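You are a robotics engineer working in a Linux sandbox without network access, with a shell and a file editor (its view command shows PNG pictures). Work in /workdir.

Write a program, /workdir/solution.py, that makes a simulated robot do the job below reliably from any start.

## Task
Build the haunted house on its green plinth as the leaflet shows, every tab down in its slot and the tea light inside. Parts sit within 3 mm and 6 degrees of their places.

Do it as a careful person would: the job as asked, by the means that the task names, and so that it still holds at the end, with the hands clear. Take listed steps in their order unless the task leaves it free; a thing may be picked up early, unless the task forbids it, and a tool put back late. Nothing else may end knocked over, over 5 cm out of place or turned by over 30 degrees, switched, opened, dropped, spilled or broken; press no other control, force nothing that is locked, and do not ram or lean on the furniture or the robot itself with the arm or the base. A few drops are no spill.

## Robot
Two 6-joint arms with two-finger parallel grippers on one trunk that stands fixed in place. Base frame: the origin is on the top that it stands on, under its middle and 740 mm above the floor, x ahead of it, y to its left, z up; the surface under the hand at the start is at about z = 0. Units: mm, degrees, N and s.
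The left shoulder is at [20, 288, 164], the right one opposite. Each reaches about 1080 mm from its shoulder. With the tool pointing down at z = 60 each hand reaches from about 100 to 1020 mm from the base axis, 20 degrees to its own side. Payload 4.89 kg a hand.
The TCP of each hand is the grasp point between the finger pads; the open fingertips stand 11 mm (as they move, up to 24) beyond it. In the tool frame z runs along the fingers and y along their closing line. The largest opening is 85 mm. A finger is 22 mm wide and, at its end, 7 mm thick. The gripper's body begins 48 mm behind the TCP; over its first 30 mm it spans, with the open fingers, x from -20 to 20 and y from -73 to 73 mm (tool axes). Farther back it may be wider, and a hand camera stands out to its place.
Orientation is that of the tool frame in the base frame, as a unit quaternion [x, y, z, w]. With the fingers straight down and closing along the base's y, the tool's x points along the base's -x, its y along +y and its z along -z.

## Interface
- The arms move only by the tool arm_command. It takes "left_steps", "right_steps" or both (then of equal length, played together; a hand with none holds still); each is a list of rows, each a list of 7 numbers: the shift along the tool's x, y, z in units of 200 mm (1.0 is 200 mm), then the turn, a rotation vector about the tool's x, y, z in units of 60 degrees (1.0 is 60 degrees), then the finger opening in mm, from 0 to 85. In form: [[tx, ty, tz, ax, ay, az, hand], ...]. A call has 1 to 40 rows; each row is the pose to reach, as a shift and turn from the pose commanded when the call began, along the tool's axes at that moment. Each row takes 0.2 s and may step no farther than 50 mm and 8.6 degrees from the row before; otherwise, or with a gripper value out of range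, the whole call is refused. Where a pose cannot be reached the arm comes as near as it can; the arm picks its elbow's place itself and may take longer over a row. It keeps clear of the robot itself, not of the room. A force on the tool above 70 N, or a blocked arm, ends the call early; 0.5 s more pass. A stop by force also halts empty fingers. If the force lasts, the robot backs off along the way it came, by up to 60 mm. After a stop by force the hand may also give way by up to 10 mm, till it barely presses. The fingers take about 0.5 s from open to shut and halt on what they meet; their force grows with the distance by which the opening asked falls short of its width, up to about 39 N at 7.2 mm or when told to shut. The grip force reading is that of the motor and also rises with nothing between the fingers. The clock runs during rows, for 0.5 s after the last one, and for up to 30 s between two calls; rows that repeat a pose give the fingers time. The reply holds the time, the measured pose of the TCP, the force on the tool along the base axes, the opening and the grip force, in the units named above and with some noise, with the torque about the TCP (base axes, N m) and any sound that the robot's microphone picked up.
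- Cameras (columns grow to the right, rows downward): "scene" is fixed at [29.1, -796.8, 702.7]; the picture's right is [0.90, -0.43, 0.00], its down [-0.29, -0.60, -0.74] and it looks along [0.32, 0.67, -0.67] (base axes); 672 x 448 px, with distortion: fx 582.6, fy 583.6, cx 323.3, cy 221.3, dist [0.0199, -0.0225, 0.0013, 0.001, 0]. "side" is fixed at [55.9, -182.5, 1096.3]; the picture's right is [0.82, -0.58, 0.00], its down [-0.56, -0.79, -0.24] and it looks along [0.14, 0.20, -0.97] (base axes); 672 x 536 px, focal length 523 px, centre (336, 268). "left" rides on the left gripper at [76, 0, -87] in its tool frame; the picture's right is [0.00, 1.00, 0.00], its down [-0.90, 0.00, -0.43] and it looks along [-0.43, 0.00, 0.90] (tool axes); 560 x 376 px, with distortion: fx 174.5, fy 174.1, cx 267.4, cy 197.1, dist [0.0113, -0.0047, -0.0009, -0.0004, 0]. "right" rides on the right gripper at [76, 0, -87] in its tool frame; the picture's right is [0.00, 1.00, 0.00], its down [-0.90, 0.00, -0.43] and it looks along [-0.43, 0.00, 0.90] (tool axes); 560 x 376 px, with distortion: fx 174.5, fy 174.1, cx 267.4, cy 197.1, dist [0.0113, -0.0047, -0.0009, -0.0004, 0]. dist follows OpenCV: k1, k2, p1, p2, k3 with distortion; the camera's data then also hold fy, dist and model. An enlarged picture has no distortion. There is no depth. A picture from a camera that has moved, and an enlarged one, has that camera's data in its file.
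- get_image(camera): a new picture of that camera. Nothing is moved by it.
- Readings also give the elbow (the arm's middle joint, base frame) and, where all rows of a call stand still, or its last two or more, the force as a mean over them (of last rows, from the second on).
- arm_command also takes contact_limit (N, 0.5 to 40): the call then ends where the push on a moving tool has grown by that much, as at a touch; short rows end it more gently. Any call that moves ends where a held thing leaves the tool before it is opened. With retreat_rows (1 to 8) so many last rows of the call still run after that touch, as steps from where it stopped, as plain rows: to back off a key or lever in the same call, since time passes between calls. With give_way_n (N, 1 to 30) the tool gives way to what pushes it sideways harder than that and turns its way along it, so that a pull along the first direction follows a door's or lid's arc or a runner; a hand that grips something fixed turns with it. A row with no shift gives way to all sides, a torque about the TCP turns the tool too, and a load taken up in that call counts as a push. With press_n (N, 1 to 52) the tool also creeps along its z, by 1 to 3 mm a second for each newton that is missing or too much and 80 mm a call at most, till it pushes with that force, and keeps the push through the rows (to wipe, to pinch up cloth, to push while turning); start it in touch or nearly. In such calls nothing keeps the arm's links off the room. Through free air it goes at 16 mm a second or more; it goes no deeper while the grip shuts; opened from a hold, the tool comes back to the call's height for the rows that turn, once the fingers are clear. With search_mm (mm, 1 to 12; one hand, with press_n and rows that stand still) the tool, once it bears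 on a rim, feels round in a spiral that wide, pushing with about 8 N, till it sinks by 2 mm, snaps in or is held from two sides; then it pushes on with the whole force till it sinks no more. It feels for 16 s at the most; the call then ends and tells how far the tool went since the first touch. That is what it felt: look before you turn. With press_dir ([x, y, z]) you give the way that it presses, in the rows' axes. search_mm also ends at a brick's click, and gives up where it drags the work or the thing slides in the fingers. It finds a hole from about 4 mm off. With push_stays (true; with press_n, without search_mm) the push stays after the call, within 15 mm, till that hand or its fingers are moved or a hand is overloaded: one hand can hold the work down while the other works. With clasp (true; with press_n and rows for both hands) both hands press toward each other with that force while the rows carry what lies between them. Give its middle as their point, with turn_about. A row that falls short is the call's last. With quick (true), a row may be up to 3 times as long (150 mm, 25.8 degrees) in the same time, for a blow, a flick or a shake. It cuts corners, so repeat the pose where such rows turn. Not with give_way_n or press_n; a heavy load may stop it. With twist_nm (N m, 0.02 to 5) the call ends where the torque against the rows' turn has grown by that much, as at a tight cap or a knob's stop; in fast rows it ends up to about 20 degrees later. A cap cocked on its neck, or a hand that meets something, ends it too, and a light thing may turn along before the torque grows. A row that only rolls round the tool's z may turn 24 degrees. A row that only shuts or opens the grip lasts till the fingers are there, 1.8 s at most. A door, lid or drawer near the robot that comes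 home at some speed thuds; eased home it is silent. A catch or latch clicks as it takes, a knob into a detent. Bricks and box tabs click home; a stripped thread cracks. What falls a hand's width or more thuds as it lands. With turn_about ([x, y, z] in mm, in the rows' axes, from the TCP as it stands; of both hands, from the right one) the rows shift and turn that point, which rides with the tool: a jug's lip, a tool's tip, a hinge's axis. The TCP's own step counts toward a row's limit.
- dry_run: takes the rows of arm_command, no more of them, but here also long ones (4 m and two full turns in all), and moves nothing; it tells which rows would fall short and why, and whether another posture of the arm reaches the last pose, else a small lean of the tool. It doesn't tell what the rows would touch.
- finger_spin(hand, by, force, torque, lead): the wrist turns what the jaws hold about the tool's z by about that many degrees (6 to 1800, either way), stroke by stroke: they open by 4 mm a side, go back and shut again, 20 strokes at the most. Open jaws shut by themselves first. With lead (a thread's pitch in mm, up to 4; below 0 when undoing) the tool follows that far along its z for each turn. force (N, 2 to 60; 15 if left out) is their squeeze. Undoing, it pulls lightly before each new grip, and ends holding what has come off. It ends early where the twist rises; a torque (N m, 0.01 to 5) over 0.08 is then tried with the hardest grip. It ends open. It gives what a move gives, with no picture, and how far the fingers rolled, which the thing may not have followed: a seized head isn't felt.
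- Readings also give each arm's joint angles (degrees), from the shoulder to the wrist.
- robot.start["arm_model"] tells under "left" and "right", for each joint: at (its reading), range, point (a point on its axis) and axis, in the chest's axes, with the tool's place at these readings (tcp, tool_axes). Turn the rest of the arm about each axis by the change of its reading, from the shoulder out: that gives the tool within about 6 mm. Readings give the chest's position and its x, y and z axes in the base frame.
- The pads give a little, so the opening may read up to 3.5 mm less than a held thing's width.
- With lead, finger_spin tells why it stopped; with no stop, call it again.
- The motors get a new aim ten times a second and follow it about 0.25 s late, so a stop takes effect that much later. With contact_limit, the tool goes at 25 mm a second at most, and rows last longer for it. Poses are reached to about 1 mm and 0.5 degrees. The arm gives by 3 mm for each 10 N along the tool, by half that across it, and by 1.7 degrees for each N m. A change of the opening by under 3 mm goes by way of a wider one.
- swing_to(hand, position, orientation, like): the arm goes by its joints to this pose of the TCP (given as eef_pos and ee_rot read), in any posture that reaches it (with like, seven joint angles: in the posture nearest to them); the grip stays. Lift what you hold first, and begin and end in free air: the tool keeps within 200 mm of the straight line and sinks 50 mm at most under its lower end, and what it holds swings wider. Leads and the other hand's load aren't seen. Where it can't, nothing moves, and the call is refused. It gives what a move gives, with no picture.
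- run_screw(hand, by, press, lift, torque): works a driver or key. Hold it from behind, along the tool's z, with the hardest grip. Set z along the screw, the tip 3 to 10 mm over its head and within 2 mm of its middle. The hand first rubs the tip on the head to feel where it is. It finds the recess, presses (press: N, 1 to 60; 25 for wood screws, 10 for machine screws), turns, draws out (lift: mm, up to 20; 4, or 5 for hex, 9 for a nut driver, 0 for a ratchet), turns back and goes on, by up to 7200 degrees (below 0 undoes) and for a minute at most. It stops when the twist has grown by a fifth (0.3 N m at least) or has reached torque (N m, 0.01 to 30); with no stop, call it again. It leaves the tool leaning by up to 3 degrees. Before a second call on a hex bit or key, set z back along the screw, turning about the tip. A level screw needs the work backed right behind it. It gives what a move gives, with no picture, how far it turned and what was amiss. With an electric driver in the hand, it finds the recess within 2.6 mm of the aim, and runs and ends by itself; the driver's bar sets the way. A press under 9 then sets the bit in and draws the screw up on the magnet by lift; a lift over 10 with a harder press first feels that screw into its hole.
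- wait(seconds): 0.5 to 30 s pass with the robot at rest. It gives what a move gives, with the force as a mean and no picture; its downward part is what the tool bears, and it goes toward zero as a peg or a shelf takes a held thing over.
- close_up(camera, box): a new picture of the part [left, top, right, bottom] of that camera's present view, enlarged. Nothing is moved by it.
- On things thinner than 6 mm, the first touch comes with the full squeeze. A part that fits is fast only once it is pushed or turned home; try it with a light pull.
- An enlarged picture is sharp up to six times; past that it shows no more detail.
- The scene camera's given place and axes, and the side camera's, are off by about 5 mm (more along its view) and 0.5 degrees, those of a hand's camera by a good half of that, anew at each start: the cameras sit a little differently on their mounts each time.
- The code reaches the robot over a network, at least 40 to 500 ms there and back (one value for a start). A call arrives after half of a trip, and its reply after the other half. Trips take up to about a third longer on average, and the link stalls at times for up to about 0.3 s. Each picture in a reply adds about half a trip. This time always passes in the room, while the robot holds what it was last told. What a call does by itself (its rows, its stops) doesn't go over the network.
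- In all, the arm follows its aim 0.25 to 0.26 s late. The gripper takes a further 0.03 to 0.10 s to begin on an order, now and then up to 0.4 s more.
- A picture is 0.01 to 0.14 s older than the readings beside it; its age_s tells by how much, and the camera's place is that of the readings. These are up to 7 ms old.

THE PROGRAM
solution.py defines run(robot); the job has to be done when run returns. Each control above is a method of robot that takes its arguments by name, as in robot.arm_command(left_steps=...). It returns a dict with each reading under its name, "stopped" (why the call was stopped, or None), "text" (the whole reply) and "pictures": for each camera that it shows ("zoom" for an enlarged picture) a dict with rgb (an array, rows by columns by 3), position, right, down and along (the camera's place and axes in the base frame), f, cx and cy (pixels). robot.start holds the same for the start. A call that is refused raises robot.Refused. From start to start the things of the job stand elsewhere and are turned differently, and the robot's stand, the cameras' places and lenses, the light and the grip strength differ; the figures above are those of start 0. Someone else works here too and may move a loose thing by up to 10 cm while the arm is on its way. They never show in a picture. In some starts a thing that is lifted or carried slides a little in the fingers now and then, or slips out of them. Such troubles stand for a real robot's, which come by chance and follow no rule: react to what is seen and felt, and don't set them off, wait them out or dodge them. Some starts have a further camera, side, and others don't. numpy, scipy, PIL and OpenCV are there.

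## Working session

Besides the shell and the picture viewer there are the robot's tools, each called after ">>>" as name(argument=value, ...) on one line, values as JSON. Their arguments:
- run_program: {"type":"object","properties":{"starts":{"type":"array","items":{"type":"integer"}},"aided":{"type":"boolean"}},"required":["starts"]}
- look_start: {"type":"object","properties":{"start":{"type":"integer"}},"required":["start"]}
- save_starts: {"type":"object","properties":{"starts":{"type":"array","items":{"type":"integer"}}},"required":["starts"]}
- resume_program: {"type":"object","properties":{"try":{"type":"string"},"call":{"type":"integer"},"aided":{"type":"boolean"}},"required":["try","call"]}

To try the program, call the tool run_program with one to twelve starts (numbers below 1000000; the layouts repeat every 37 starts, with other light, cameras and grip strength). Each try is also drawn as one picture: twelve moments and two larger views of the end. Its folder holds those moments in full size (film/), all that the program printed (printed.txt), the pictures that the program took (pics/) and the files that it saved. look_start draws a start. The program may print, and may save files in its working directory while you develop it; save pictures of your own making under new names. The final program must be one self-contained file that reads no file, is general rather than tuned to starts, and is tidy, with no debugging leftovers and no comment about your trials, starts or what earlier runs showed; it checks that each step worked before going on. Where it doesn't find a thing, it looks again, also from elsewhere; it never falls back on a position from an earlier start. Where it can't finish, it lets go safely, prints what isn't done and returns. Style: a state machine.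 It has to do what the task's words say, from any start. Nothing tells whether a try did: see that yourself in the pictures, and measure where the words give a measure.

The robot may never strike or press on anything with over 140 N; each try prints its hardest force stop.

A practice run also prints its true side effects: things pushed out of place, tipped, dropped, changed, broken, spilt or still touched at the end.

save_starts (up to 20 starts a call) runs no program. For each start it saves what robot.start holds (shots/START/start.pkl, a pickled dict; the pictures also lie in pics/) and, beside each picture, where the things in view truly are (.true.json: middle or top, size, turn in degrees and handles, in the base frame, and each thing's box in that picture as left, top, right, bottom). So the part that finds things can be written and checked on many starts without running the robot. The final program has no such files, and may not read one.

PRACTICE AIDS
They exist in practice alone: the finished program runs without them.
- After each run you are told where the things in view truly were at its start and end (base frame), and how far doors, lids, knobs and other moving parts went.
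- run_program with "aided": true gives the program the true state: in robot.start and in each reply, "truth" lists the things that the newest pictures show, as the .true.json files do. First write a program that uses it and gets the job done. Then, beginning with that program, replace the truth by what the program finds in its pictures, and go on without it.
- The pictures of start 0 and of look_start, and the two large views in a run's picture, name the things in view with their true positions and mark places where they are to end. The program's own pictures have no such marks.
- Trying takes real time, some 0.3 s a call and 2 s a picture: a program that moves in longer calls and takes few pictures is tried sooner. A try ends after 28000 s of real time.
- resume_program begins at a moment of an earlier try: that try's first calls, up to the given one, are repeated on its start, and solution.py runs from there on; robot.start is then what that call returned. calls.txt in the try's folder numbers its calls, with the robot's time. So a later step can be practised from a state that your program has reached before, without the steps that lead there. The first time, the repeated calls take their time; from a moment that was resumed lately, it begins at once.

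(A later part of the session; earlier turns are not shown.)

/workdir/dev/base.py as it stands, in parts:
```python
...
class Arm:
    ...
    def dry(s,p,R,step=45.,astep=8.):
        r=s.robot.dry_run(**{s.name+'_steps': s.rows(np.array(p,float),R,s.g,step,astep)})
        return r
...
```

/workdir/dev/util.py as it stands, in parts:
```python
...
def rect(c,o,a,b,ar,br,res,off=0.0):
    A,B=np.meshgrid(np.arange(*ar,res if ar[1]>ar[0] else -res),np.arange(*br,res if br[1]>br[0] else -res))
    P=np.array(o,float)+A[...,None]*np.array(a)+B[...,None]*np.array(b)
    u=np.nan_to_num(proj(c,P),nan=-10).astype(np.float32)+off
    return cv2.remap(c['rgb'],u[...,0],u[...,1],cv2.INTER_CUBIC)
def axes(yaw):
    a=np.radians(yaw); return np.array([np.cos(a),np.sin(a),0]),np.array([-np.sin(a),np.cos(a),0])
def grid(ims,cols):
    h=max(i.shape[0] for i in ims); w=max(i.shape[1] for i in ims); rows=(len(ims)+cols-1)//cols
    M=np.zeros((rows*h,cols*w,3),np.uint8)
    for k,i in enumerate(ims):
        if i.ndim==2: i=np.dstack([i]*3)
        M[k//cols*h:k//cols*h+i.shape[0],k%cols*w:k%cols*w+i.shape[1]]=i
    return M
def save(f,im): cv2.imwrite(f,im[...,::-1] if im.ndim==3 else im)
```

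View /tmp/m.png

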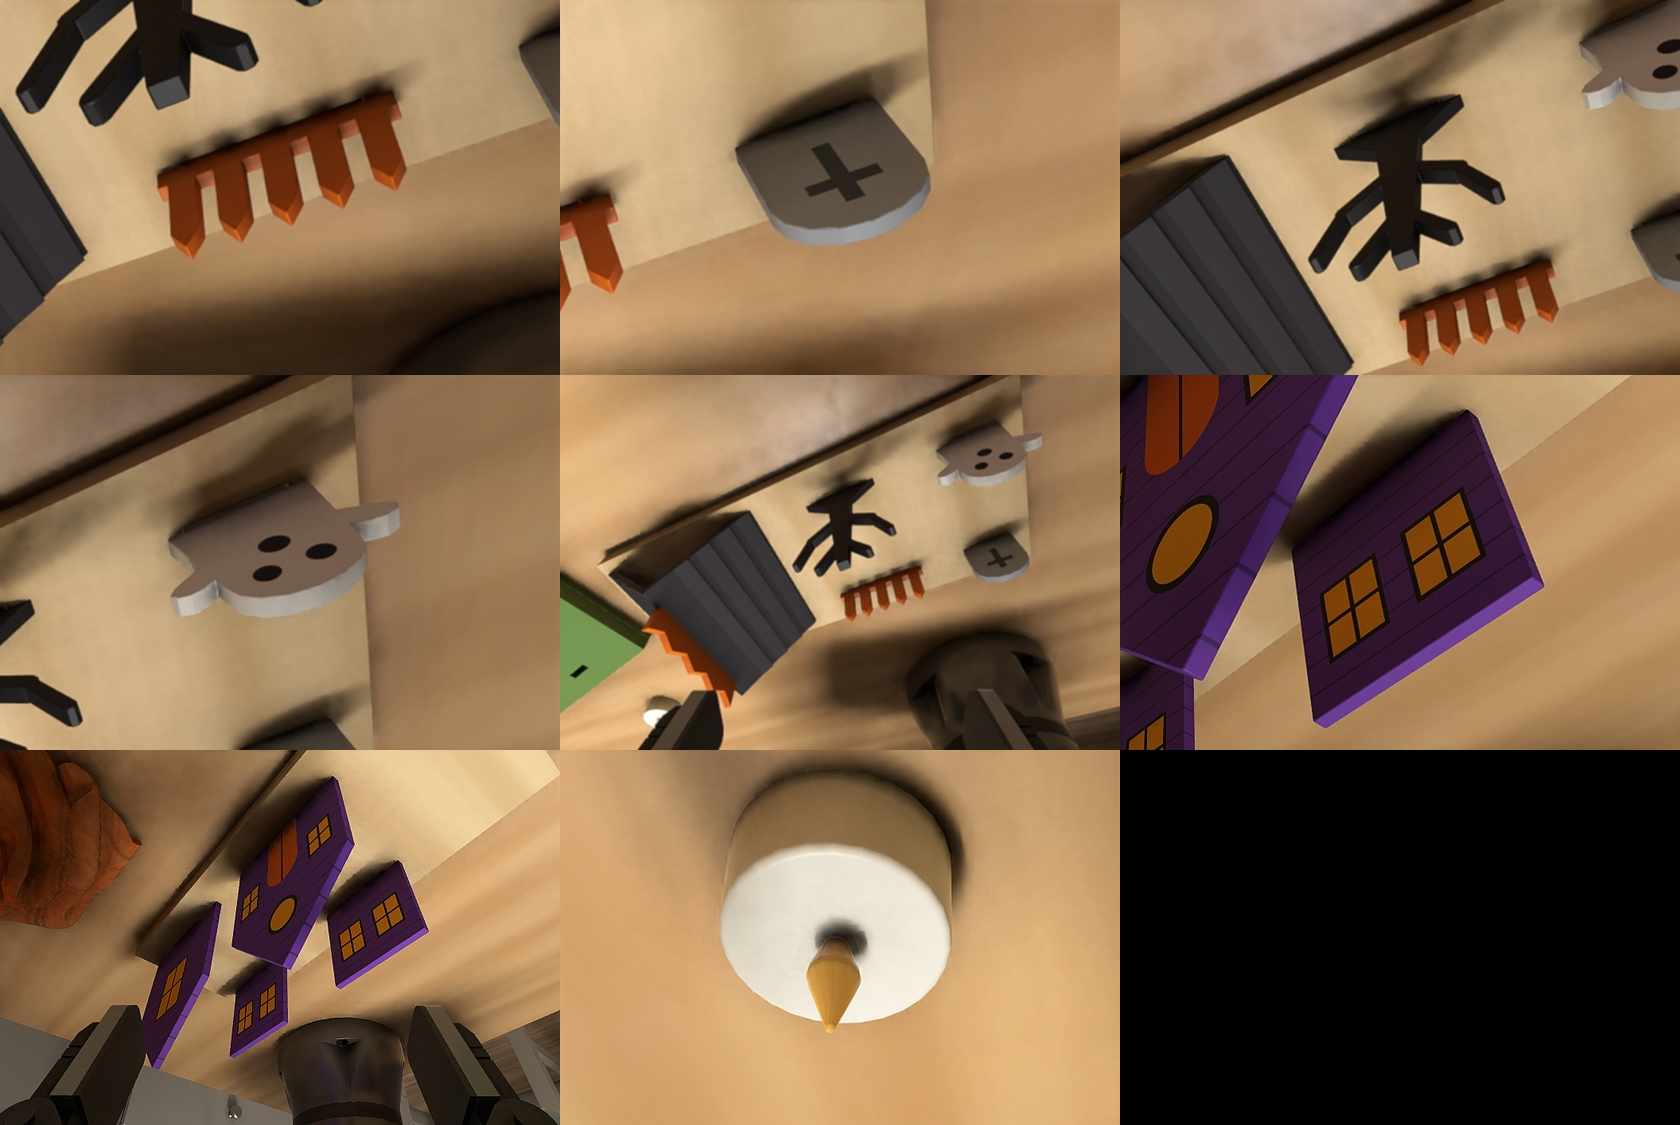

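```bash
cd /workdir; cat > /tmp/r1.py <<'E'
import pickle,sys; sys.path.insert(0,'dev')
from util import *
from scipy.spatial.transform import Rotation as Rot
np.set_printoptions(precision=2,suppress=True,linewidth=150)
log=pickle.load(open('runs/006_start3/cal.pkl','rb'))
for e in log[12:]:
    print(e[0], {k:v for k,v in e[1].items() if 'eef' in k or 'rot' in k}, e[2]['position'], e[2]['along'], e[2]['f'],[(t['centre'],t['yaw'],t['tilt']) for t in e[3] if t['name'].endswith(e[0]) or e[0] in t['name']])
save('/tmp/m.png',grid([e[2]['rgb'] for e in log[12:]],3))
E
python3 /tmp/r1.py
```

```text
back gable {'left_eef_pos': [332.8, 58.7, 247.4], 'left_ee_rot': [0.002, 1.0, -0.001, 0.0], 'right_eef_pos': [329.8, -63.4, 310.4], 'right_ee_rot': [-0.58, 0.582, 0.403, 0.402]} [ 330.1 -170.   269.7] [0.   1.   0.09] 514.6 [([333.0, 59.0, 194.0], 0.0, 0)]
back gable {'left_eef_pos': [329.9, 60.6, 249.1], 'left_ee_rot': [1.0, 0.0, -0.001, 0.002], 'right_eef_pos': [329.8, -63.4, 310.4], 'right_ee_rot': [-0.58, 0.582, 0.403, 0.402]} [ 330.1 -170.   269.8] [0.   1.   0.09] 514.6 [([329.0, 60.0, 195.0], -180.0, 0)]
door gable {'left_eef_pos': [329.7, 58.0, 262.3], 'left_ee_rot': [0.001, 1.0, 0.001, -0.001], 'right_eef_pos': [329.8, -63.5, 310.4], 'right_ee_rot': [-0.58, 0.582, 0.403, 0.402]} [ 330.1 -170.1  269.8] [0.   1.   0.09] 514.6 [([330.0, 58.0, 193.0], 0.0, 0)]
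door gable {'left_eef_pos': [329.6, 59.8, 261.2], 'left_ee_rot': [1.0, 0.002, 0.001, -0.002], 'right_eef_pos': [329.8, -63.4, 310.4], 'right_ee_rot': [-0.58, 0.582, 0.403, 0.402]} [ 330.1 -170.   269.8] [0.   1.   0.09] 514.6 [([329.0, 60.0, 192.0], -180.0, 0)]
side wall {'left_eef_pos': [327.8, 59.5, 330.1], 'left_ee_rot': [0.001, 1.0, -0.002, 0.001], 'right_eef_pos': [329.9, -63.6, 310.4], 'right_ee_rot': [-0.58, 0.582, 0.403, 0.402]} [ 330.1 -170.2  269.8] [0.   1.   0.09] 730.0 [([236.0, 350.0, 44.0], -90.0, 0), ([236.0, 230.0, 44.0], -90.0, 0)]
side wall {'left_eef_pos': [330.1, 59.5, 332.2], 'left_ee_rot': [1.0, -0.002, -0.001, -0.002], 'right_eef_pos': [329.8, -63.4, 310.4], 'right_ee_rot': [-0.58, 0.582, 0.403, 0.402]} [ 330.1 -170.   269.8] [0.   1.   0.09] 730.0 [([236.0, 350.0, 44.0], -90.0, 0), ([236.0, 230.0, 44.0], -90.0, 0)]
bare tree {'left_eef_pos': [328.9, 63.7, 394.5], 'left_ee_rot': [0.583, 0.579, -0.403, 0.403], 'right_eef_pos': [331.3, -64.2, 249.5], 'right_ee_rot': [0.002, 1.0, 0.0, -0.002]} [330.2 172.3 353.9] [-0.   -1.    0.09] 602.3 [([335.0, -64.0, 207.0], 180.0, 0)]
bare tree {'left_eef_pos': [328.9, 63.6, 394.5], 'left_ee_rot': [0.583, 0.579, -0.403, 0.403], 'right_eef_pos': [329.9, -61.4, 249.9], 'right_ee_rot': [1.0, -0.003, 0.001, 0.003]} [330.2 172.1 353.9] [-0.   -1.    0.09] 602.3 [([326.0, -61.0, 208.0], 0.0, 0)]
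ghost figure {'left_eef_pos': [328.9, 63.7, 394.5], 'left_ee_rot': [0.583, 0.579, -0.403, 0.403], 'right_eef_pos': [330.4, -59.9, 263.6], 'right_ee_rot': [0.001, 1.0, -0.002, -0.002]} [330.2 172.2 353.9] [-0.   -1.    0.09] 737.9 [([330.0, -60.0, 222.0], -180.0, 1)]
ghost figure {'left_eef_pos': [328.9, 63.6, 394.5], 'left_ee_rot': [0.583, 0.579, -0.403, 0.403], 'right_eef_pos': [329.5, -61.4, 261.8], 'right_ee_rot': [1.0, -0.002, 0.001, 0.002]} [330.2 172.1 353.9] [-0.   -1.    0.09] 737.9 [([330.0, -61.0, 220.0], 0.0, 0)]
gravestone {'left_eef_pos': [328.9, 63.6, 394.5], 'left_ee_rot': [0.583, 0.579, -0.403, 0.403], 'right_eef_pos': [324.8, -60.8, 364.3], 'right_ee_rot': [0.003, 1.0, -0.001, -0.001]} [330.2 172.2 353.9] [-0.   -1.    0.09] 882.2 [([234.0, -450.0, 32.0], -91.0, 0)]
gravestone {'left_eef_pos': [328.9, 63.6, 394.5], 'left_ee_rot': [0.583, 0.579, -0.403, 0.403], 'right_eef_pos': [327.7, -60.5, 363.3], 'right_ee_rot': [1.0, -0.004, 0.0, 0.002]} [330.2 172.1 353.9] [-0.   -1.    0.09] 882.2 [([234.0, -450.0, 32.0], -91.0, 0)]
picket fence {'left_eef_pos': [329.1, 63.6, 394.5], 'left_ee_rot': [0.583, 0.579, -0.403, 0.403], 'right_eef_pos': [327.7, -58.6, 393.1], 'right_ee_rot': [0.002, 1.0, 0.002, -0.001]} [330.3 172.2 353.9] [-0.   -1.    0.09] 990.7 [([235.0, -368.0, 27.0], -91.0, 0)]
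picket fence {'left_eef_pos': [329.0, 63.6, 394.5], 'left_ee_rot': [0.583, 0.579, -0.403, 0.403], 'right_eef_pos': [328.2, -60.1, 393.3], 'right_ee_rot': [1.0, -0.003, -0.002, 0.001]} [330.3 172.1 353.9] [-0.   -1.    0.09] 990.7 [([235.0, -368.0, 27.0], -91.0, 0)]
house roof {'left_eef_pos': [329.1, 63.6, 394.5], 'left_ee_rot': [0.583, 0.579, -0.403, 0.403], 'right_eef_pos': [327.9, -58.8, 394.0], 'right_ee_rot': [0.0, 1.0, -0.001, -0.001]} [330.4 172.2 353.9] [-0.   -1.    0.09] 706.0 [([273.0, -245.0, 56.0], -91.0, 0)]
house roof {'left_eef_pos': [329.0, 63.6, 394.5], 'left_ee_rot': [0.583, 0.579, -0.403, 0.403], 'right_eef_pos': [327.7, -59.7, 393.5], 'right_ee_rot': [-0.707, 0.707, 0.0, -0.001]} [330.3 172.1 353.9] [-0.   -1.    0.09] 706.0 [([273.0, -245.0, 56.0], -91.0, 0)]
```

View /tmp/m.png

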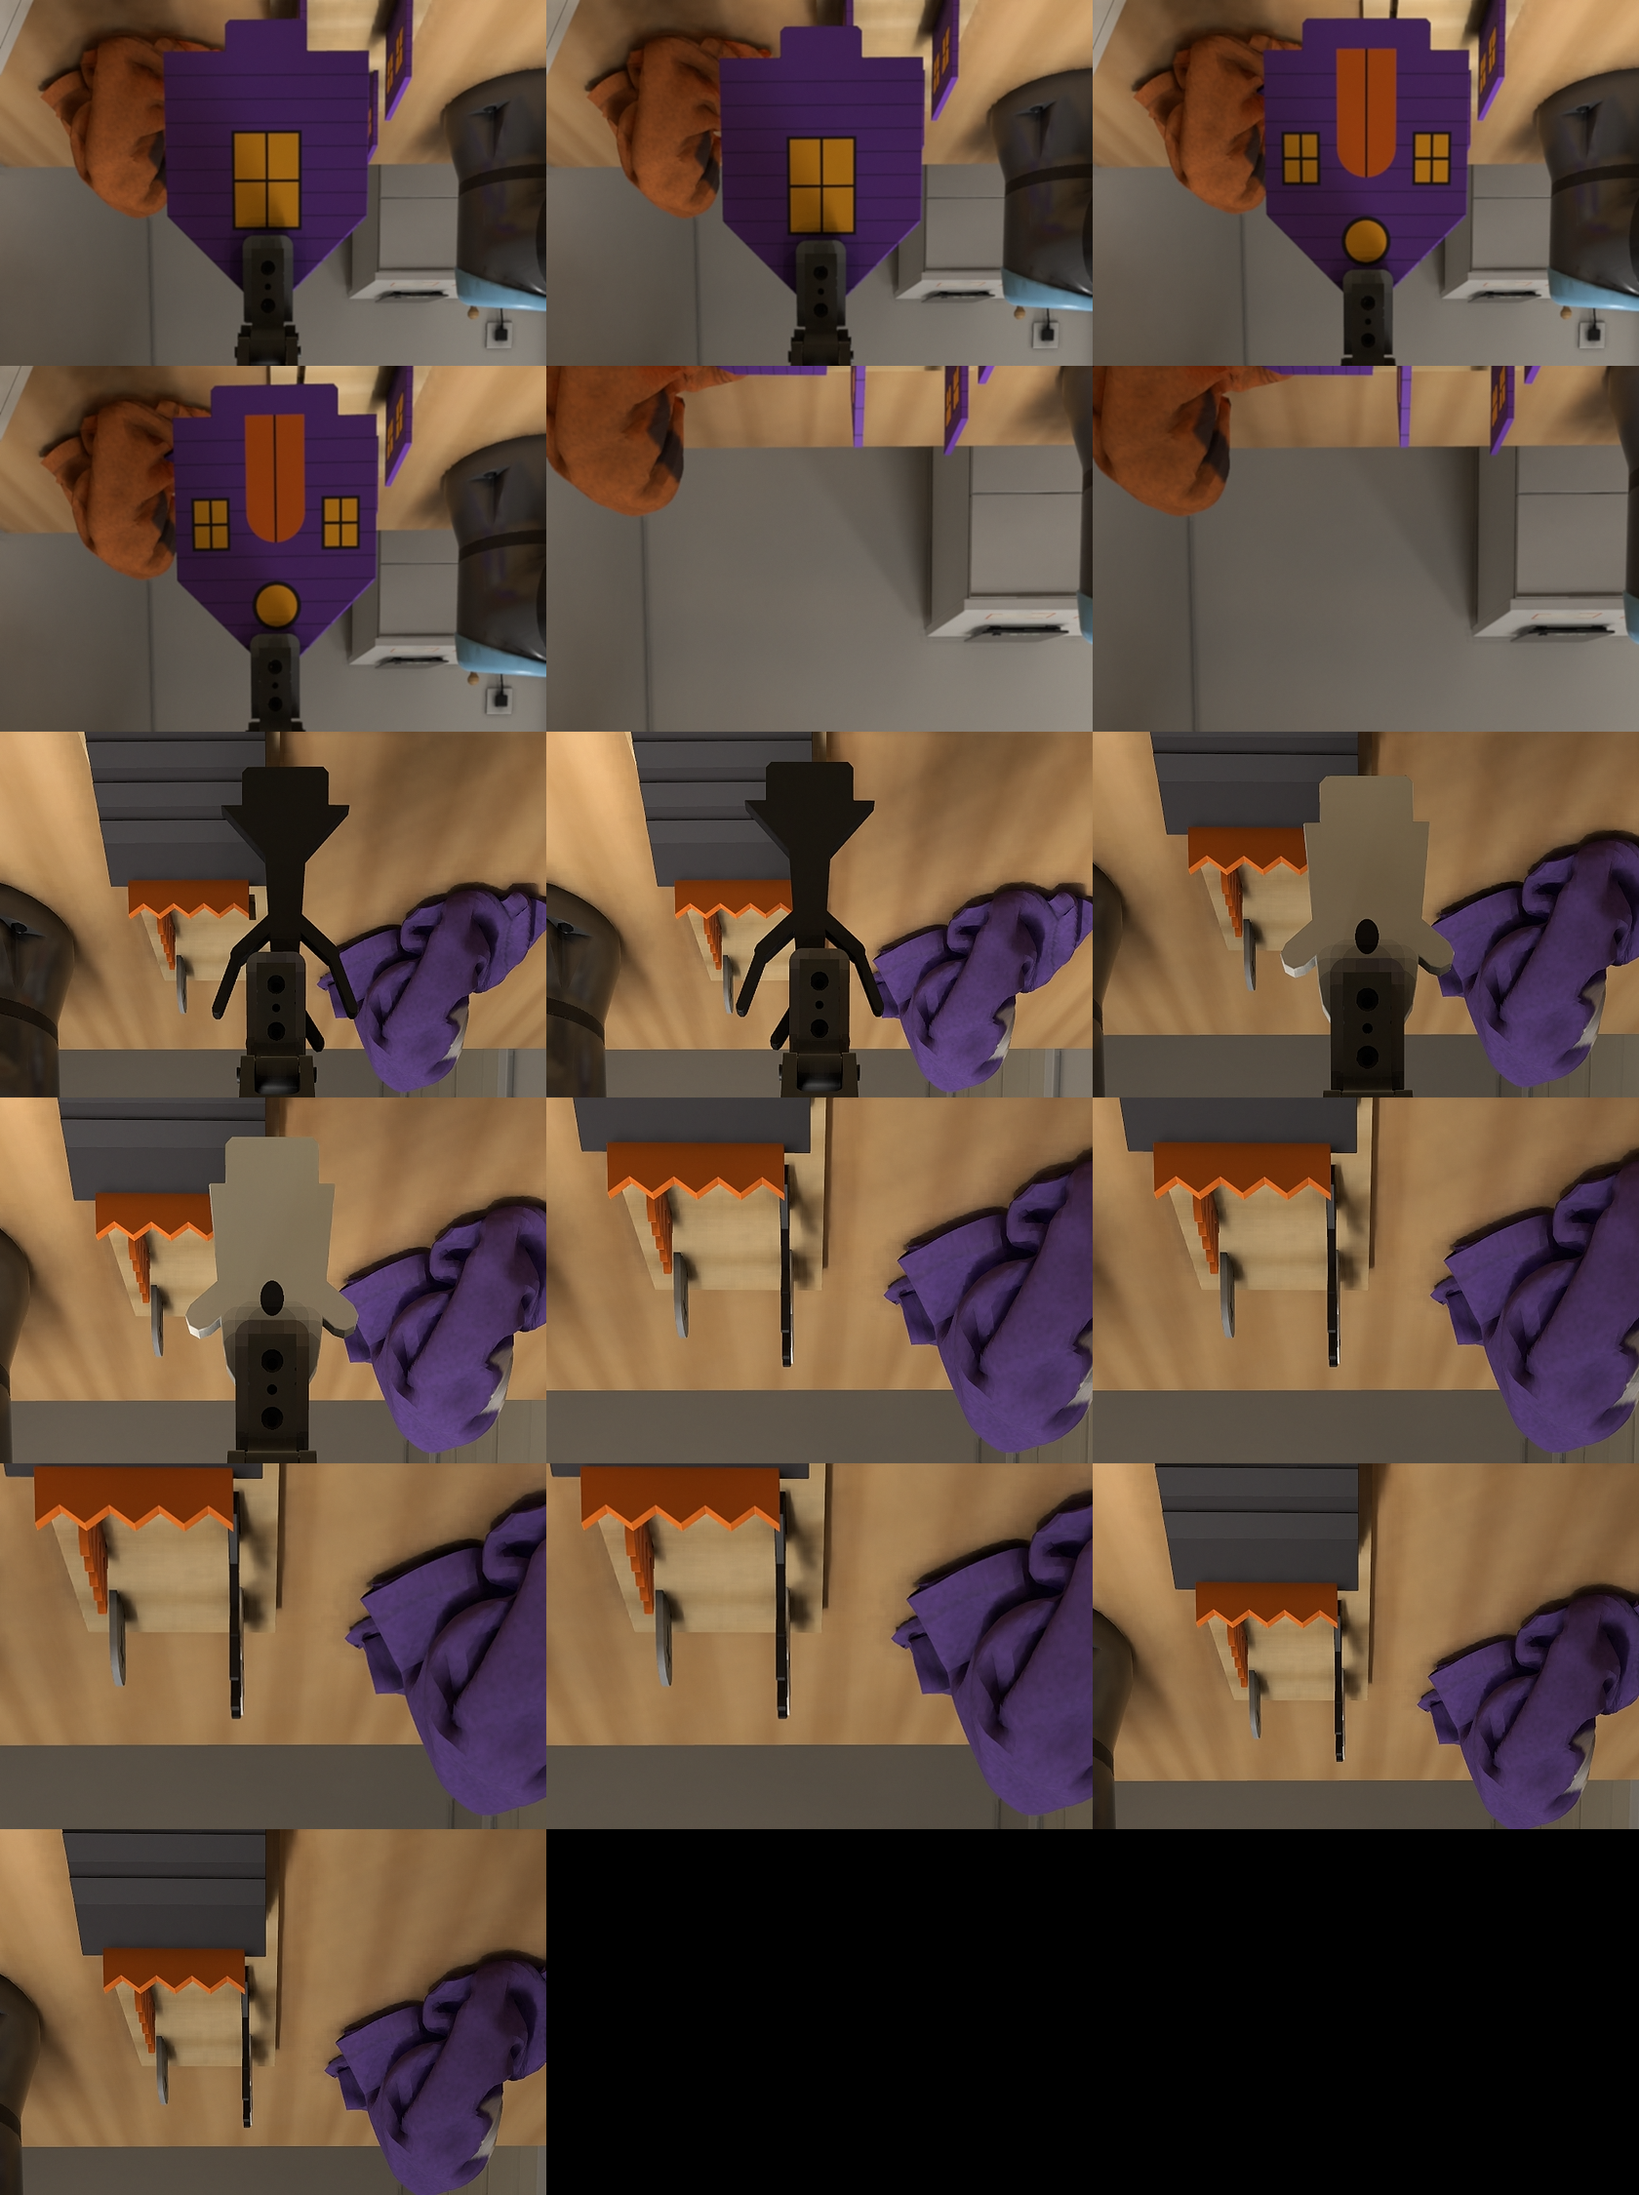

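```bash
cd /workdir; cat > /tmp/r1.py <<'E'
import pickle,sys; sys.path.insert(0,'dev')
from util import *
from scipy.spatial.transform import Rotation as Rot
np.set_printoptions(precision=2,suppress=True,linewidth=150)
log=pickle.load(open('runs/006_start3/cal.pkl','rb'))
def show(c,o,a,b,ar,br,res,step=10):
    im=rect(c,o,a,b,ar,(br[1],br[0]),res,-.5)
    im=np.clip((im/255.)**.6*255,0,255).astype(np.uint8)
    for x in range(int(np.ceil(ar[0]/step))*step,int(ar[1])+1,step):
        u=int(round((x-ar[0])/res)); 
        if u<im.shape[1]: im[::3,u]=(0,255,255); cv2.putText(im,str(x),(u+1,10),0,.35,(255,255,255))
    for y in range(int(np.ceil(br[0]/step))*step,int(br[1])+1,step):
        v=int(round((br[1]-y)/res)); 
        if v<im.shape[0]: im[v,::3]=(0,255,255); cv2.putText(im,str(y),(0,v-1),0,.35,(255,255,255))
    return im
if __name__=='__main__':
    Z=np.array([0,0,1.]);X=np.array([1.,0,0])
    ims=[]
    for i,H in ((12,128),(14,128)):
        e=log[i]; t=[t for t in e[3] if t['name']==e[0]][0]; c=np.array(t['centre'])
        ims.append(show(e[2],c+[0,-2.5,-H/2+13],X,Z,(-50,50),(-18,120),.2))
    e=log[18]; t=[t for t in e[3] if t['name']==e[0]][0]; c=np.array(t['centre'])
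    ims.append(show(e[2],c+[0,2.5,-50.5+13],-X,Z,(-35,35),(-18,120),.2))
    e=log[21]; t=[t for t in e[3] if t['name']==e[0]][0]; c=np.array(t['centre'])
    ims.append(show(e[2],c+[0,2.5,-38+13],X,Z,(-35,35),(-18,120),.2))
    save('/tmp/m.png',np.hstack(ims))
E
python3 /tmp/r1.py; cat > /tmp/r2.py <<'E'
exec(open('/tmp/r1.py').read().split("if __name__")[0])
g=pickle.load(open('runs/011_start3/geo.pkl','rb'))
Z=np.array([0,0,1.])
ims=[]
for i,n in ((0,'picket fence'),(1,'gravestone'),(2,'bare tree'),(3,'ghost figure')):
    e=g[i]; t=[t for t in e[4] if t['name']==n][0]; c=np.array(t['centre']); a,b=axes(t['yaw']); print(t)
    c[2]=16
    ims.append(show(e[3],c+b*2.5,a,Z,(-36,36),(-5,95),.17))
save('/tmp/m2.png',np.hstack(ims))
E
python3 /tmp/r2.py
```

```text
{'name': 'picket fence', 'centre': [236.0, -368.0, 27.0], 'size': [66.0, 5.0, 48.0], 'yaw': -90.0, 'tilt': 0, 'foot_top_z': [3.0, 51.0]}
{'name': 'gravestone', 'centre': [236.0, -450.0, 32.0], 'size': [34.0, 5.0, 58.0], 'yaw': -90.0, 'tilt': 0, 'foot_top_z': [3.0, 61.0]}
{'name': 'bare tree', 'centre': [310.0, -365.0, 54.0], 'size': [56.0, 5.0, 101.0], 'yaw': -90.0, 'tilt': 0, 'foot_top_z': [3.0, 104.0]}
{'name': 'ghost figure', 'centre': [310.0, -448.0, 41.0], 'size': [53.0, 5.0, 76.0], 'yaw': -90.0, 'tilt': 0, 'foot_top_z': [3.0, 79.0]}
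```

View /tmp/m.png

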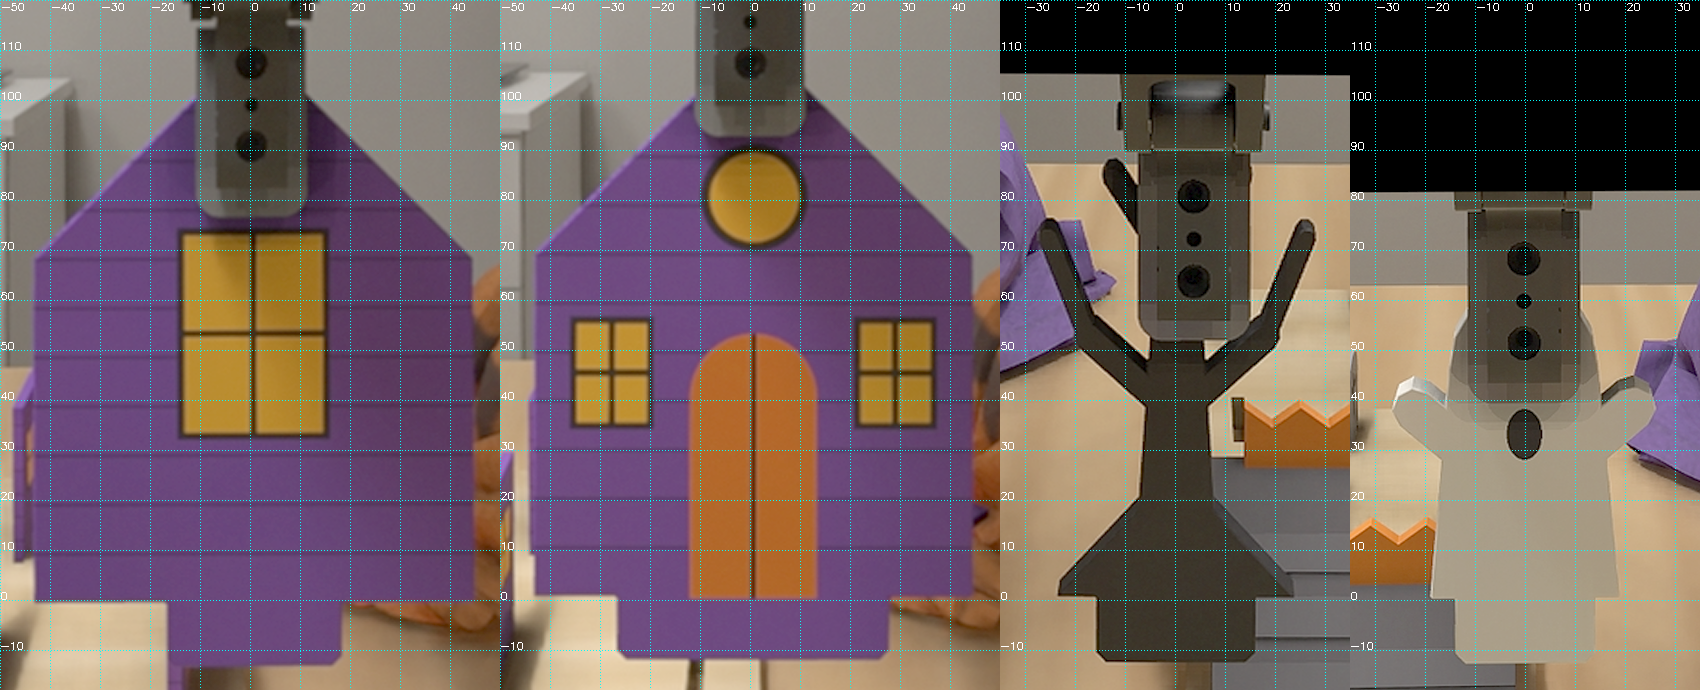

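View /tmp/m2.png

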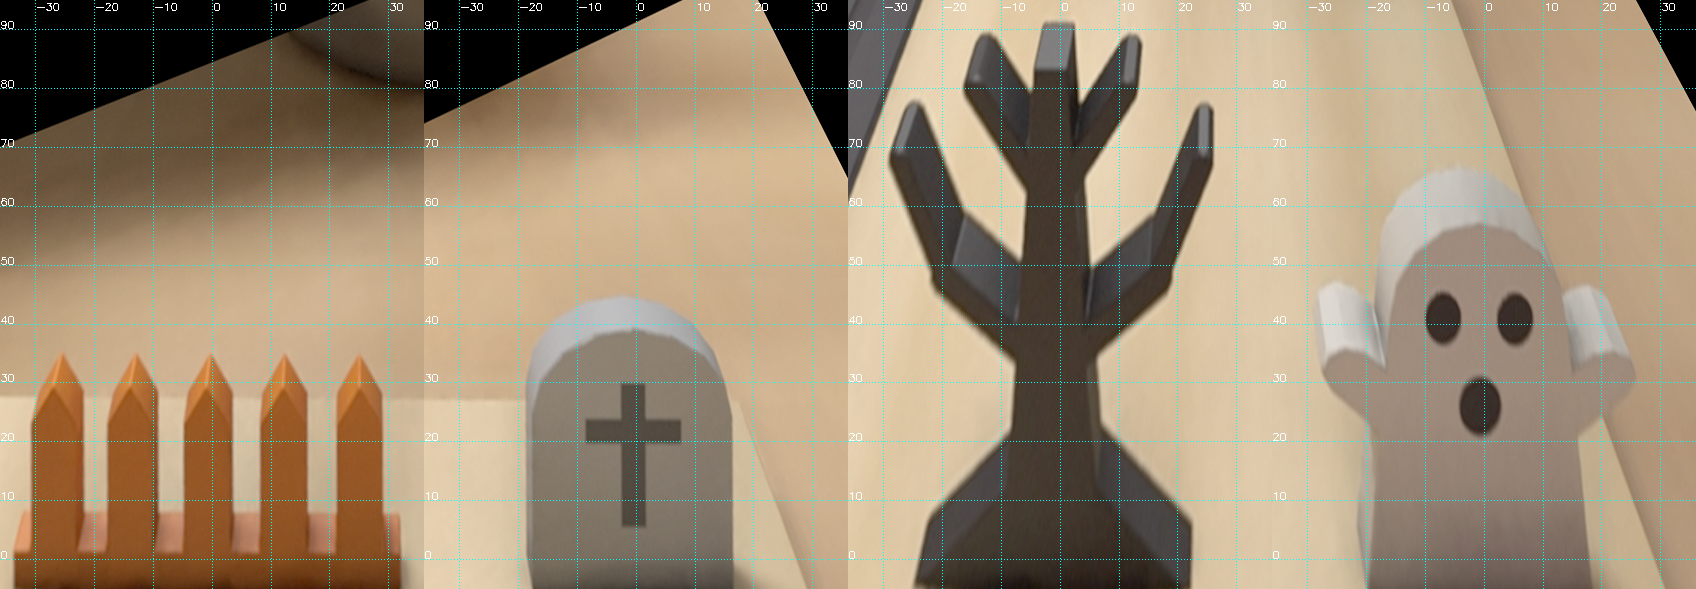

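```bash
cd /workdir; cat > /tmp/r3.py <<'E'
exec(open('/tmp/r1.py').read().split("if __name__")[0])
g=pickle.load(open('runs/011_start3/geo.pkl','rb'))
ims=[]
for e in g:
    if e[0] in('grip_face','grip40','grip75','grip_side2'):
        p,R=e[7],e[8]; print(e[0],p,e[3]['position'],e[2]['right_opening'])
        a=R[:,0] if 'side' in e[0] else R[:,1]
        ims.append(show(e[3],p,a,-R[:,2],(-110,110) if 'side' in e[0] else (-80,80),(-30,200),.42,20))
save('/tmp/m.png',np.hstack(ims))
M=np.array([[0,1,0],[-.9028,0,-.4302],[-.4302,0,.9028]]).T
for n,r,c in log[:12]:
    Rq=Rot.from_quat(r[n+'_ee_rot']).as_matrix(); Rc=np.c_[c['right'],c['down'],c['along']]@M.T
    print(n,Rot.from_matrix(Rc@Rq.T).as_rotvec(degrees=True),Rot.from_matrix(Rq.T@Rc).as_rotvec(degrees=True),c['position']-r[n+'_eef_pos']-Rq@[76,0,-87],list(c['along']),r[n+'_ee_rot'])
E
python3 /tmp/r3.py
```

```text
grip_face [329.9 -59.6 290.1] [331.5 191.  242. ] 0.1
grip40 [328.5 -62.3 258.2] [331.5 190.9 242. ] 0.1
grip75 [331.2 -58.9 260.7] [331.5 191.  242. ] 0.1
grip_side2 [330.8 -58.7 219.5] [331.5 191.  242. ] 0.1
left [-0.   -0.06 -0.02] [ 0.   -0.06  0.02] [0.4  0.55 0.2 ] [np.float64(0.4311), np.float64(0.0007), np.float64(-0.9023)] [-0.001, 1.0, 0.0, 0.0]
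left [-0.03 -0.13  0.02] [-0.09 -0.09 -0.02] [0.3  0.86 0.08] [np.float64(0.2157), np.float64(-0.3749), np.float64(-0.9016)] [0.501, 0.866, -0.001, 0.0]
left [-0.02 -0.03  0.06] [-0.03 -0.01 -0.06] [0.9  1.06 0.08] [np.float64(-0.2127), np.float64(-0.375), np.float64(-0.9022)] [0.866, 0.501, 0.0, 0.001]
left [-0.02 -0.06  0.07] [-0.02  0.06 -0.07] [0.83 0.7  0.35] [np.float64(-0.4311), np.float64(-0.0009), np.float64(-0.9024)] [1.0, 0.0, -0.001, 0.0]
left [ 0.01 -0.02 -0.03] [-0.01  0.01  0.04] [ 0.7   0.84 -0.07] [np.float64(-0.0001), np.float64(-0.6506), np.float64(-0.7594)] [0.701, 0.701, -0.093, 0.093]
left [-0.01 -0.13 -0.15] [ 0.1  -0.08  0.15] [0.05 0.8  0.26] [np.float64(0.3047), np.float64(0.3032), np.float64(-0.9029)] [-0.384, 0.924, 0.0, -0.001]
right [ 0.02 -0.09  0.07] [-0.02 -0.09 -0.07] [ 0.03  1.37 -0.35] [np.float64(0.4297), np.float64(0.0025), np.float64(-0.9029)] [0.0, 1.0, 0.001, -0.001]
right [-0.04 -0.12  0.02] [ 0.13 -0.02 -0.02] [0.37 0.76 0.12] [np.float64(0.2152), np.float64(0.3732), np.float64(-0.9025)] [-0.498, 0.867, 0.002, -0.001]
right [ 0.03 -0.    0.04] [ 0.01 -0.02 -0.04] [ 0.67  1.1  -0.43] [np.float64(-0.2131), np.float64(0.3723), np.float64(-0.9034)] [0.866, -0.501, 0.001, 0.0]
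right [ 0.01 -0.07  0.01] [ 0.01  0.07 -0.01] [ 0.63  1.45 -0.25] [np.float64(-0.4308), np.float64(0.0054), np.float64(-0.9024)] [1.0, -0.002, -0.001, -0.002]
right [ 0.06 -0.05  0.  ] [ 0.05 -0.06 -0.01] [0.25 0.98 0.12] [np.float64(0.0034), np.float64(0.6483), np.float64(-0.7613)] [-0.7, 0.702, 0.091, 0.092]
right [ 0.01 -0.11  0.07] [-0.09 -0.07 -0.07] [ 0.18  1.59 -0.06] [np.float64(0.3063), np.float64(-0.3027), np.float64(-0.9025)] [0.384, 0.924, 0.001, 0.0]
```

View /tmp/m.png

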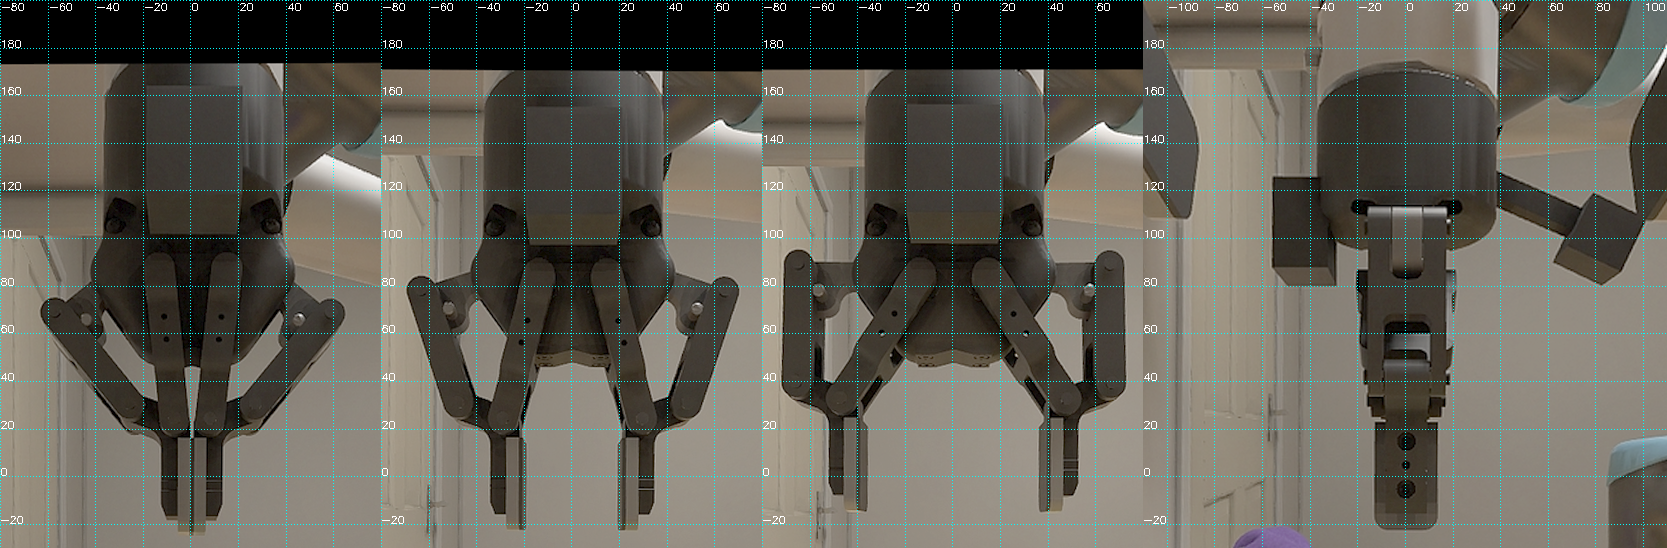

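```bash
cd /workdir; python3 - <<'E'
import pickle,numpy as np,re,collections
for s in (0,5):
    log,j,p,R,am=pickle.load(open(f'runs/010_start{s if s else 3}/dry.pkl','rb'))
    print(j,p)
    c=collections.Counter(re.sub(r'[-\d.]+','#',l[3])[:330] for l in log)
    for k,v in c.most_common(9): print(v,k)
print(am['left'])
print([l[3] for l in log if 'short' in l[3]][0])
E
sed -n 1,40p dev/e7.py
```

```text
[-3.1, -33.2, 0.0, 123.0, 90.1, 90.3, -2.8] [327.2 301.4 279.7]
82 every row is in reach
7 left hand would fall short: row #, #, #, #, #, #, #, #, #, #, #, #, #, #, #, # (row #: the arm would meet the robot's body; short by # mm and # degrees; no clear posture reaches the last pose from here; it does with the tool turned by [#, #, #] degrees about the base axes)
6 left hand would fall short: row #, #, #, #, #, #, #, #, #, #, #, #, #, # (row #: the arm would meet the robot's body; short by # mm and # degrees; no clear posture reaches the last pose from here; it does with the tool turned by [#, #, #] degrees about the base axes)
5 left hand would fall short: row #, #, #, #, #, # (row #: the arm would meet the robot's body; short by # mm and # degrees; no clear posture reaches the last pose from here; it does with the tool turned by [#, #, #] degrees about the base axes)
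5 left hand would fall short: row #, #, #, #, #, #, #, # (row #: the arm would meet the robot's body; short by # mm and # degrees; no clear posture reaches the last pose from here; it does with the tool turned by [#, #, #] degrees about the base axes)
4 left hand would fall short: row #, #, #, #, #, #, #, #, #, #, #, #, # (row #: the arm would meet the robot's body; short by # mm and # degrees; no clear posture reaches the last pose from here; it does with the tool turned by [#, #, #] degrees about the base axes)
4 left hand would fall short: row #, #, #, #, #, #, #, #, #, #, #, #, #, #, #, # (row #: joint # at its end (# is at the shoulder); short by # mm and # degrees; another posture of the arm reaches the last pose)
4 left hand would fall short: row #, # (row #: the arm would meet the robot's body; short by # mm and # degrees; no clear posture reaches the last pose from here; it does with the tool turned by [#, #, #] degrees about the base axes)
3 left hand would fall short: row #, #, #, #, #, #, # (row #: the arm would meet the robot's body; short by # mm and # degrees; no clear posture reaches the last pose from here; it does with the tool turned by [#, #, #] degrees about the base axes)
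[-3.2, -32.8, 0.0, 122.9, 90.3, 90.1, -2.8] [329.3 300.8 278.3]
97 every row is in reach
11 left hand would fall short: row #, #, #, #, #, #, #, #, #, #, #, #, #, #, #, # (row #: the arm would meet the robot's body; short by # mm and # degrees; no clear posture reaches the last pose from here; it does with the tool turned by [#, #, #] degrees about the base axes)
6 left hand would fall short: row #, #, #, #, #, # (row #: the arm would meet the robot's body; short by # mm and # degrees; no clear posture reaches the last pose from here; it does with the tool turned by [#, #, #] degrees about the base axes)
4 left hand would fall short: row #, #, #, #, #, #, #, #, #, #, #, #, #, # (row #: the arm would meet the robot's body; short by # mm and # degrees; no clear posture reaches the last pose from here; it does with the tool turned by [#, #, #] degrees about the base axes)
4 left hand would fall short: row #, #, #, #, #, #, #, #, #, #, #, #, #, #, # (row #: the arm would meet the robot's body; short by # mm and # degrees; no clear posture reaches the last pose from here; it does with the tool turned by [#, #, #] degrees about the base axes)
3 left hand would fall short: row #, # (row #: the arm would meet the robot's body; short by # mm and # degrees; no clear posture reaches the last pose from here; it does with the tool turned by [#, #, #] degrees about the base axes)
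3 left hand would fall short: row # (row #: the arm would meet the robot's body; short by # mm and # degrees; no clear posture reaches the last pose from here; it does with the tool turned by [#, #, #] degrees about the base axes)
3 left hand would fall short: row #, #, #, #, #, #, #, #, #, # (row #: the arm would meet the robot's body; short by # mm and # degrees; no clear posture reaches the last pose from here; it does with the tool turned by [#, #, #] degrees about the base axes)
2 left hand would fall short: row #, #, #, #, #, #, # (row #: the arm would meet the robot's body; short by # mm and # degrees; no clear posture reaches the last pose from here; it does with the tool turned by [#, #, #] degrees about the base axes)
{'at': [11.99, 11.68, 0.0, 83.86, 95.53, 89.97, 11.99], 'range': [[-170.0, 170.0], [-95.0, 112.0], [0.0, 0.0], [2.0, 164.0], [-66.0, 273.0], [-170.0, 170.0], [-175.0, 175.0]], 'point': [[60.0, 420.0, 0.0], [31.3, 285.0, 0.0], [31.3, 285.0, 0.0], [142.7, 395.3, 416.2], [524.3, 314.2, 378.4], [497.9, 190.0, 378.4], [595.8, 169.2, 278.4]], 'axis': [[0.0, 0.0, -1.0], [0.2077, 0.9782, 0.0], [0.0, 0.0, 0.0], [0.2077, 0.9782, 0.0], [-0.2077, -0.9782, 0.0], [0.9782, -0.2077, -0.0001], [0.0001, 0.0004, 1.0]], 'slides': [False, False, False, False, False, False, False], 'tcp': [595.7, 169.1, 136.4], 'tool_axes': [[-1.0, 0.0, 0.0001], [0.0, 1.0, -0.0004], [-0.0001, -0.0004, -1.0]]}
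left hand would fall short: row 5, 6, 7, 8, 9, 10, 11, 12, 13, 14, 15, 16 (row 5: the arm would meet the robot's body; short by 17.0 mm and 0.0 degrees; no clear posture reaches the last pose from here)
import time
def run(robot):
    L, R = Arm(robot,'left'), Arm(robot,'right')
    L.move([330,60,230],tool_down(-30),0,hold=1)
    def press(n,f,d=None,**kw):
        p0,R0,t0=L.p.copy(),L.R.copy(),L.r['time_s']
        if d is not None: kw['press_dir']=[float(v) for v in L.R.T@np.array(d)/np.linalg.norm(d)]
        r=robot.arm_command(left_steps=[[0,0,0,0,0,0,0]]*n,press_n=f,**kw); L.upd(r)
        print('press',n,f,d,'moved',L.p-p0,Rot.from_matrix(L.R@R0.T).as_rotvec(degrees=True),round(r['time_s']-t0,1),r['stopped'],[l for l in r['text'].split('\n') if not l.startswith(('left_','right_','chest','time','left joints'))])
    press(1,2); press(1,2); press(2,2); press(4,2); press(1,5); press(4,5); press(1,12); press(4,12)
    r=robot.wait(seconds=.5); print(np.array(r['left_eef_pos'])-L.p)
    L.move([330,60,230],tool_down(-30),hold=1)
    press(1,2,[.1,0,-1]); press(1,2,[0,.1,-1]); press(2,2,[0,-.1,-1]); press(4,2,[.03,.03,-1]);press(1,2,[0,0,1]);press(1,2,[1,0,0])
    # dry runs
    L.move([330,300,280],tool_down(0),hold=1); R.move([400,-500,300],tool_down(0),hold=1)
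    rng=np.random.default_rng(int(robot.start['left_eef_pos'][0]))
    log=[]
    for k in range(150):
        a=rng.uniform(-100,40); d=rng.uniform(120,270)
        p=np.array([60+d*np.cos(np.radians(a)),420+d*np.sin(np.radians(a)),rng.uniform(15,90)])
        az=np.radians(a+rng.normal()*50); lean=rng.choice([0,10,20,30,40])
        yaw=rng.uniform(-140,140)
        Rm=Rot.from_rotvec(np.radians(lean)*np.array([-np.sin(az),np.cos(az),0])).as_matrix()@tool_down(yaw)
        top=p*[1,1,0]+[0,0,260]
        g=float(rng.choice([20,50,85]))
        rows=L.rows(top,Rm,g,1000,400)
        for z in np.linspace(260,p[2],16)[1:]: rows+=L.rows(np.r_[p[:2],z],Rm,g,1000,400)
        r=robot.dry_run(left_steps=rows); log.append((p,Rm,g,r['text']))
    pickle.dump((log,L.r['left_joint angles'],L.p,L.R,robot.start['arm_model']),open('dry.pkl','wb'))
```

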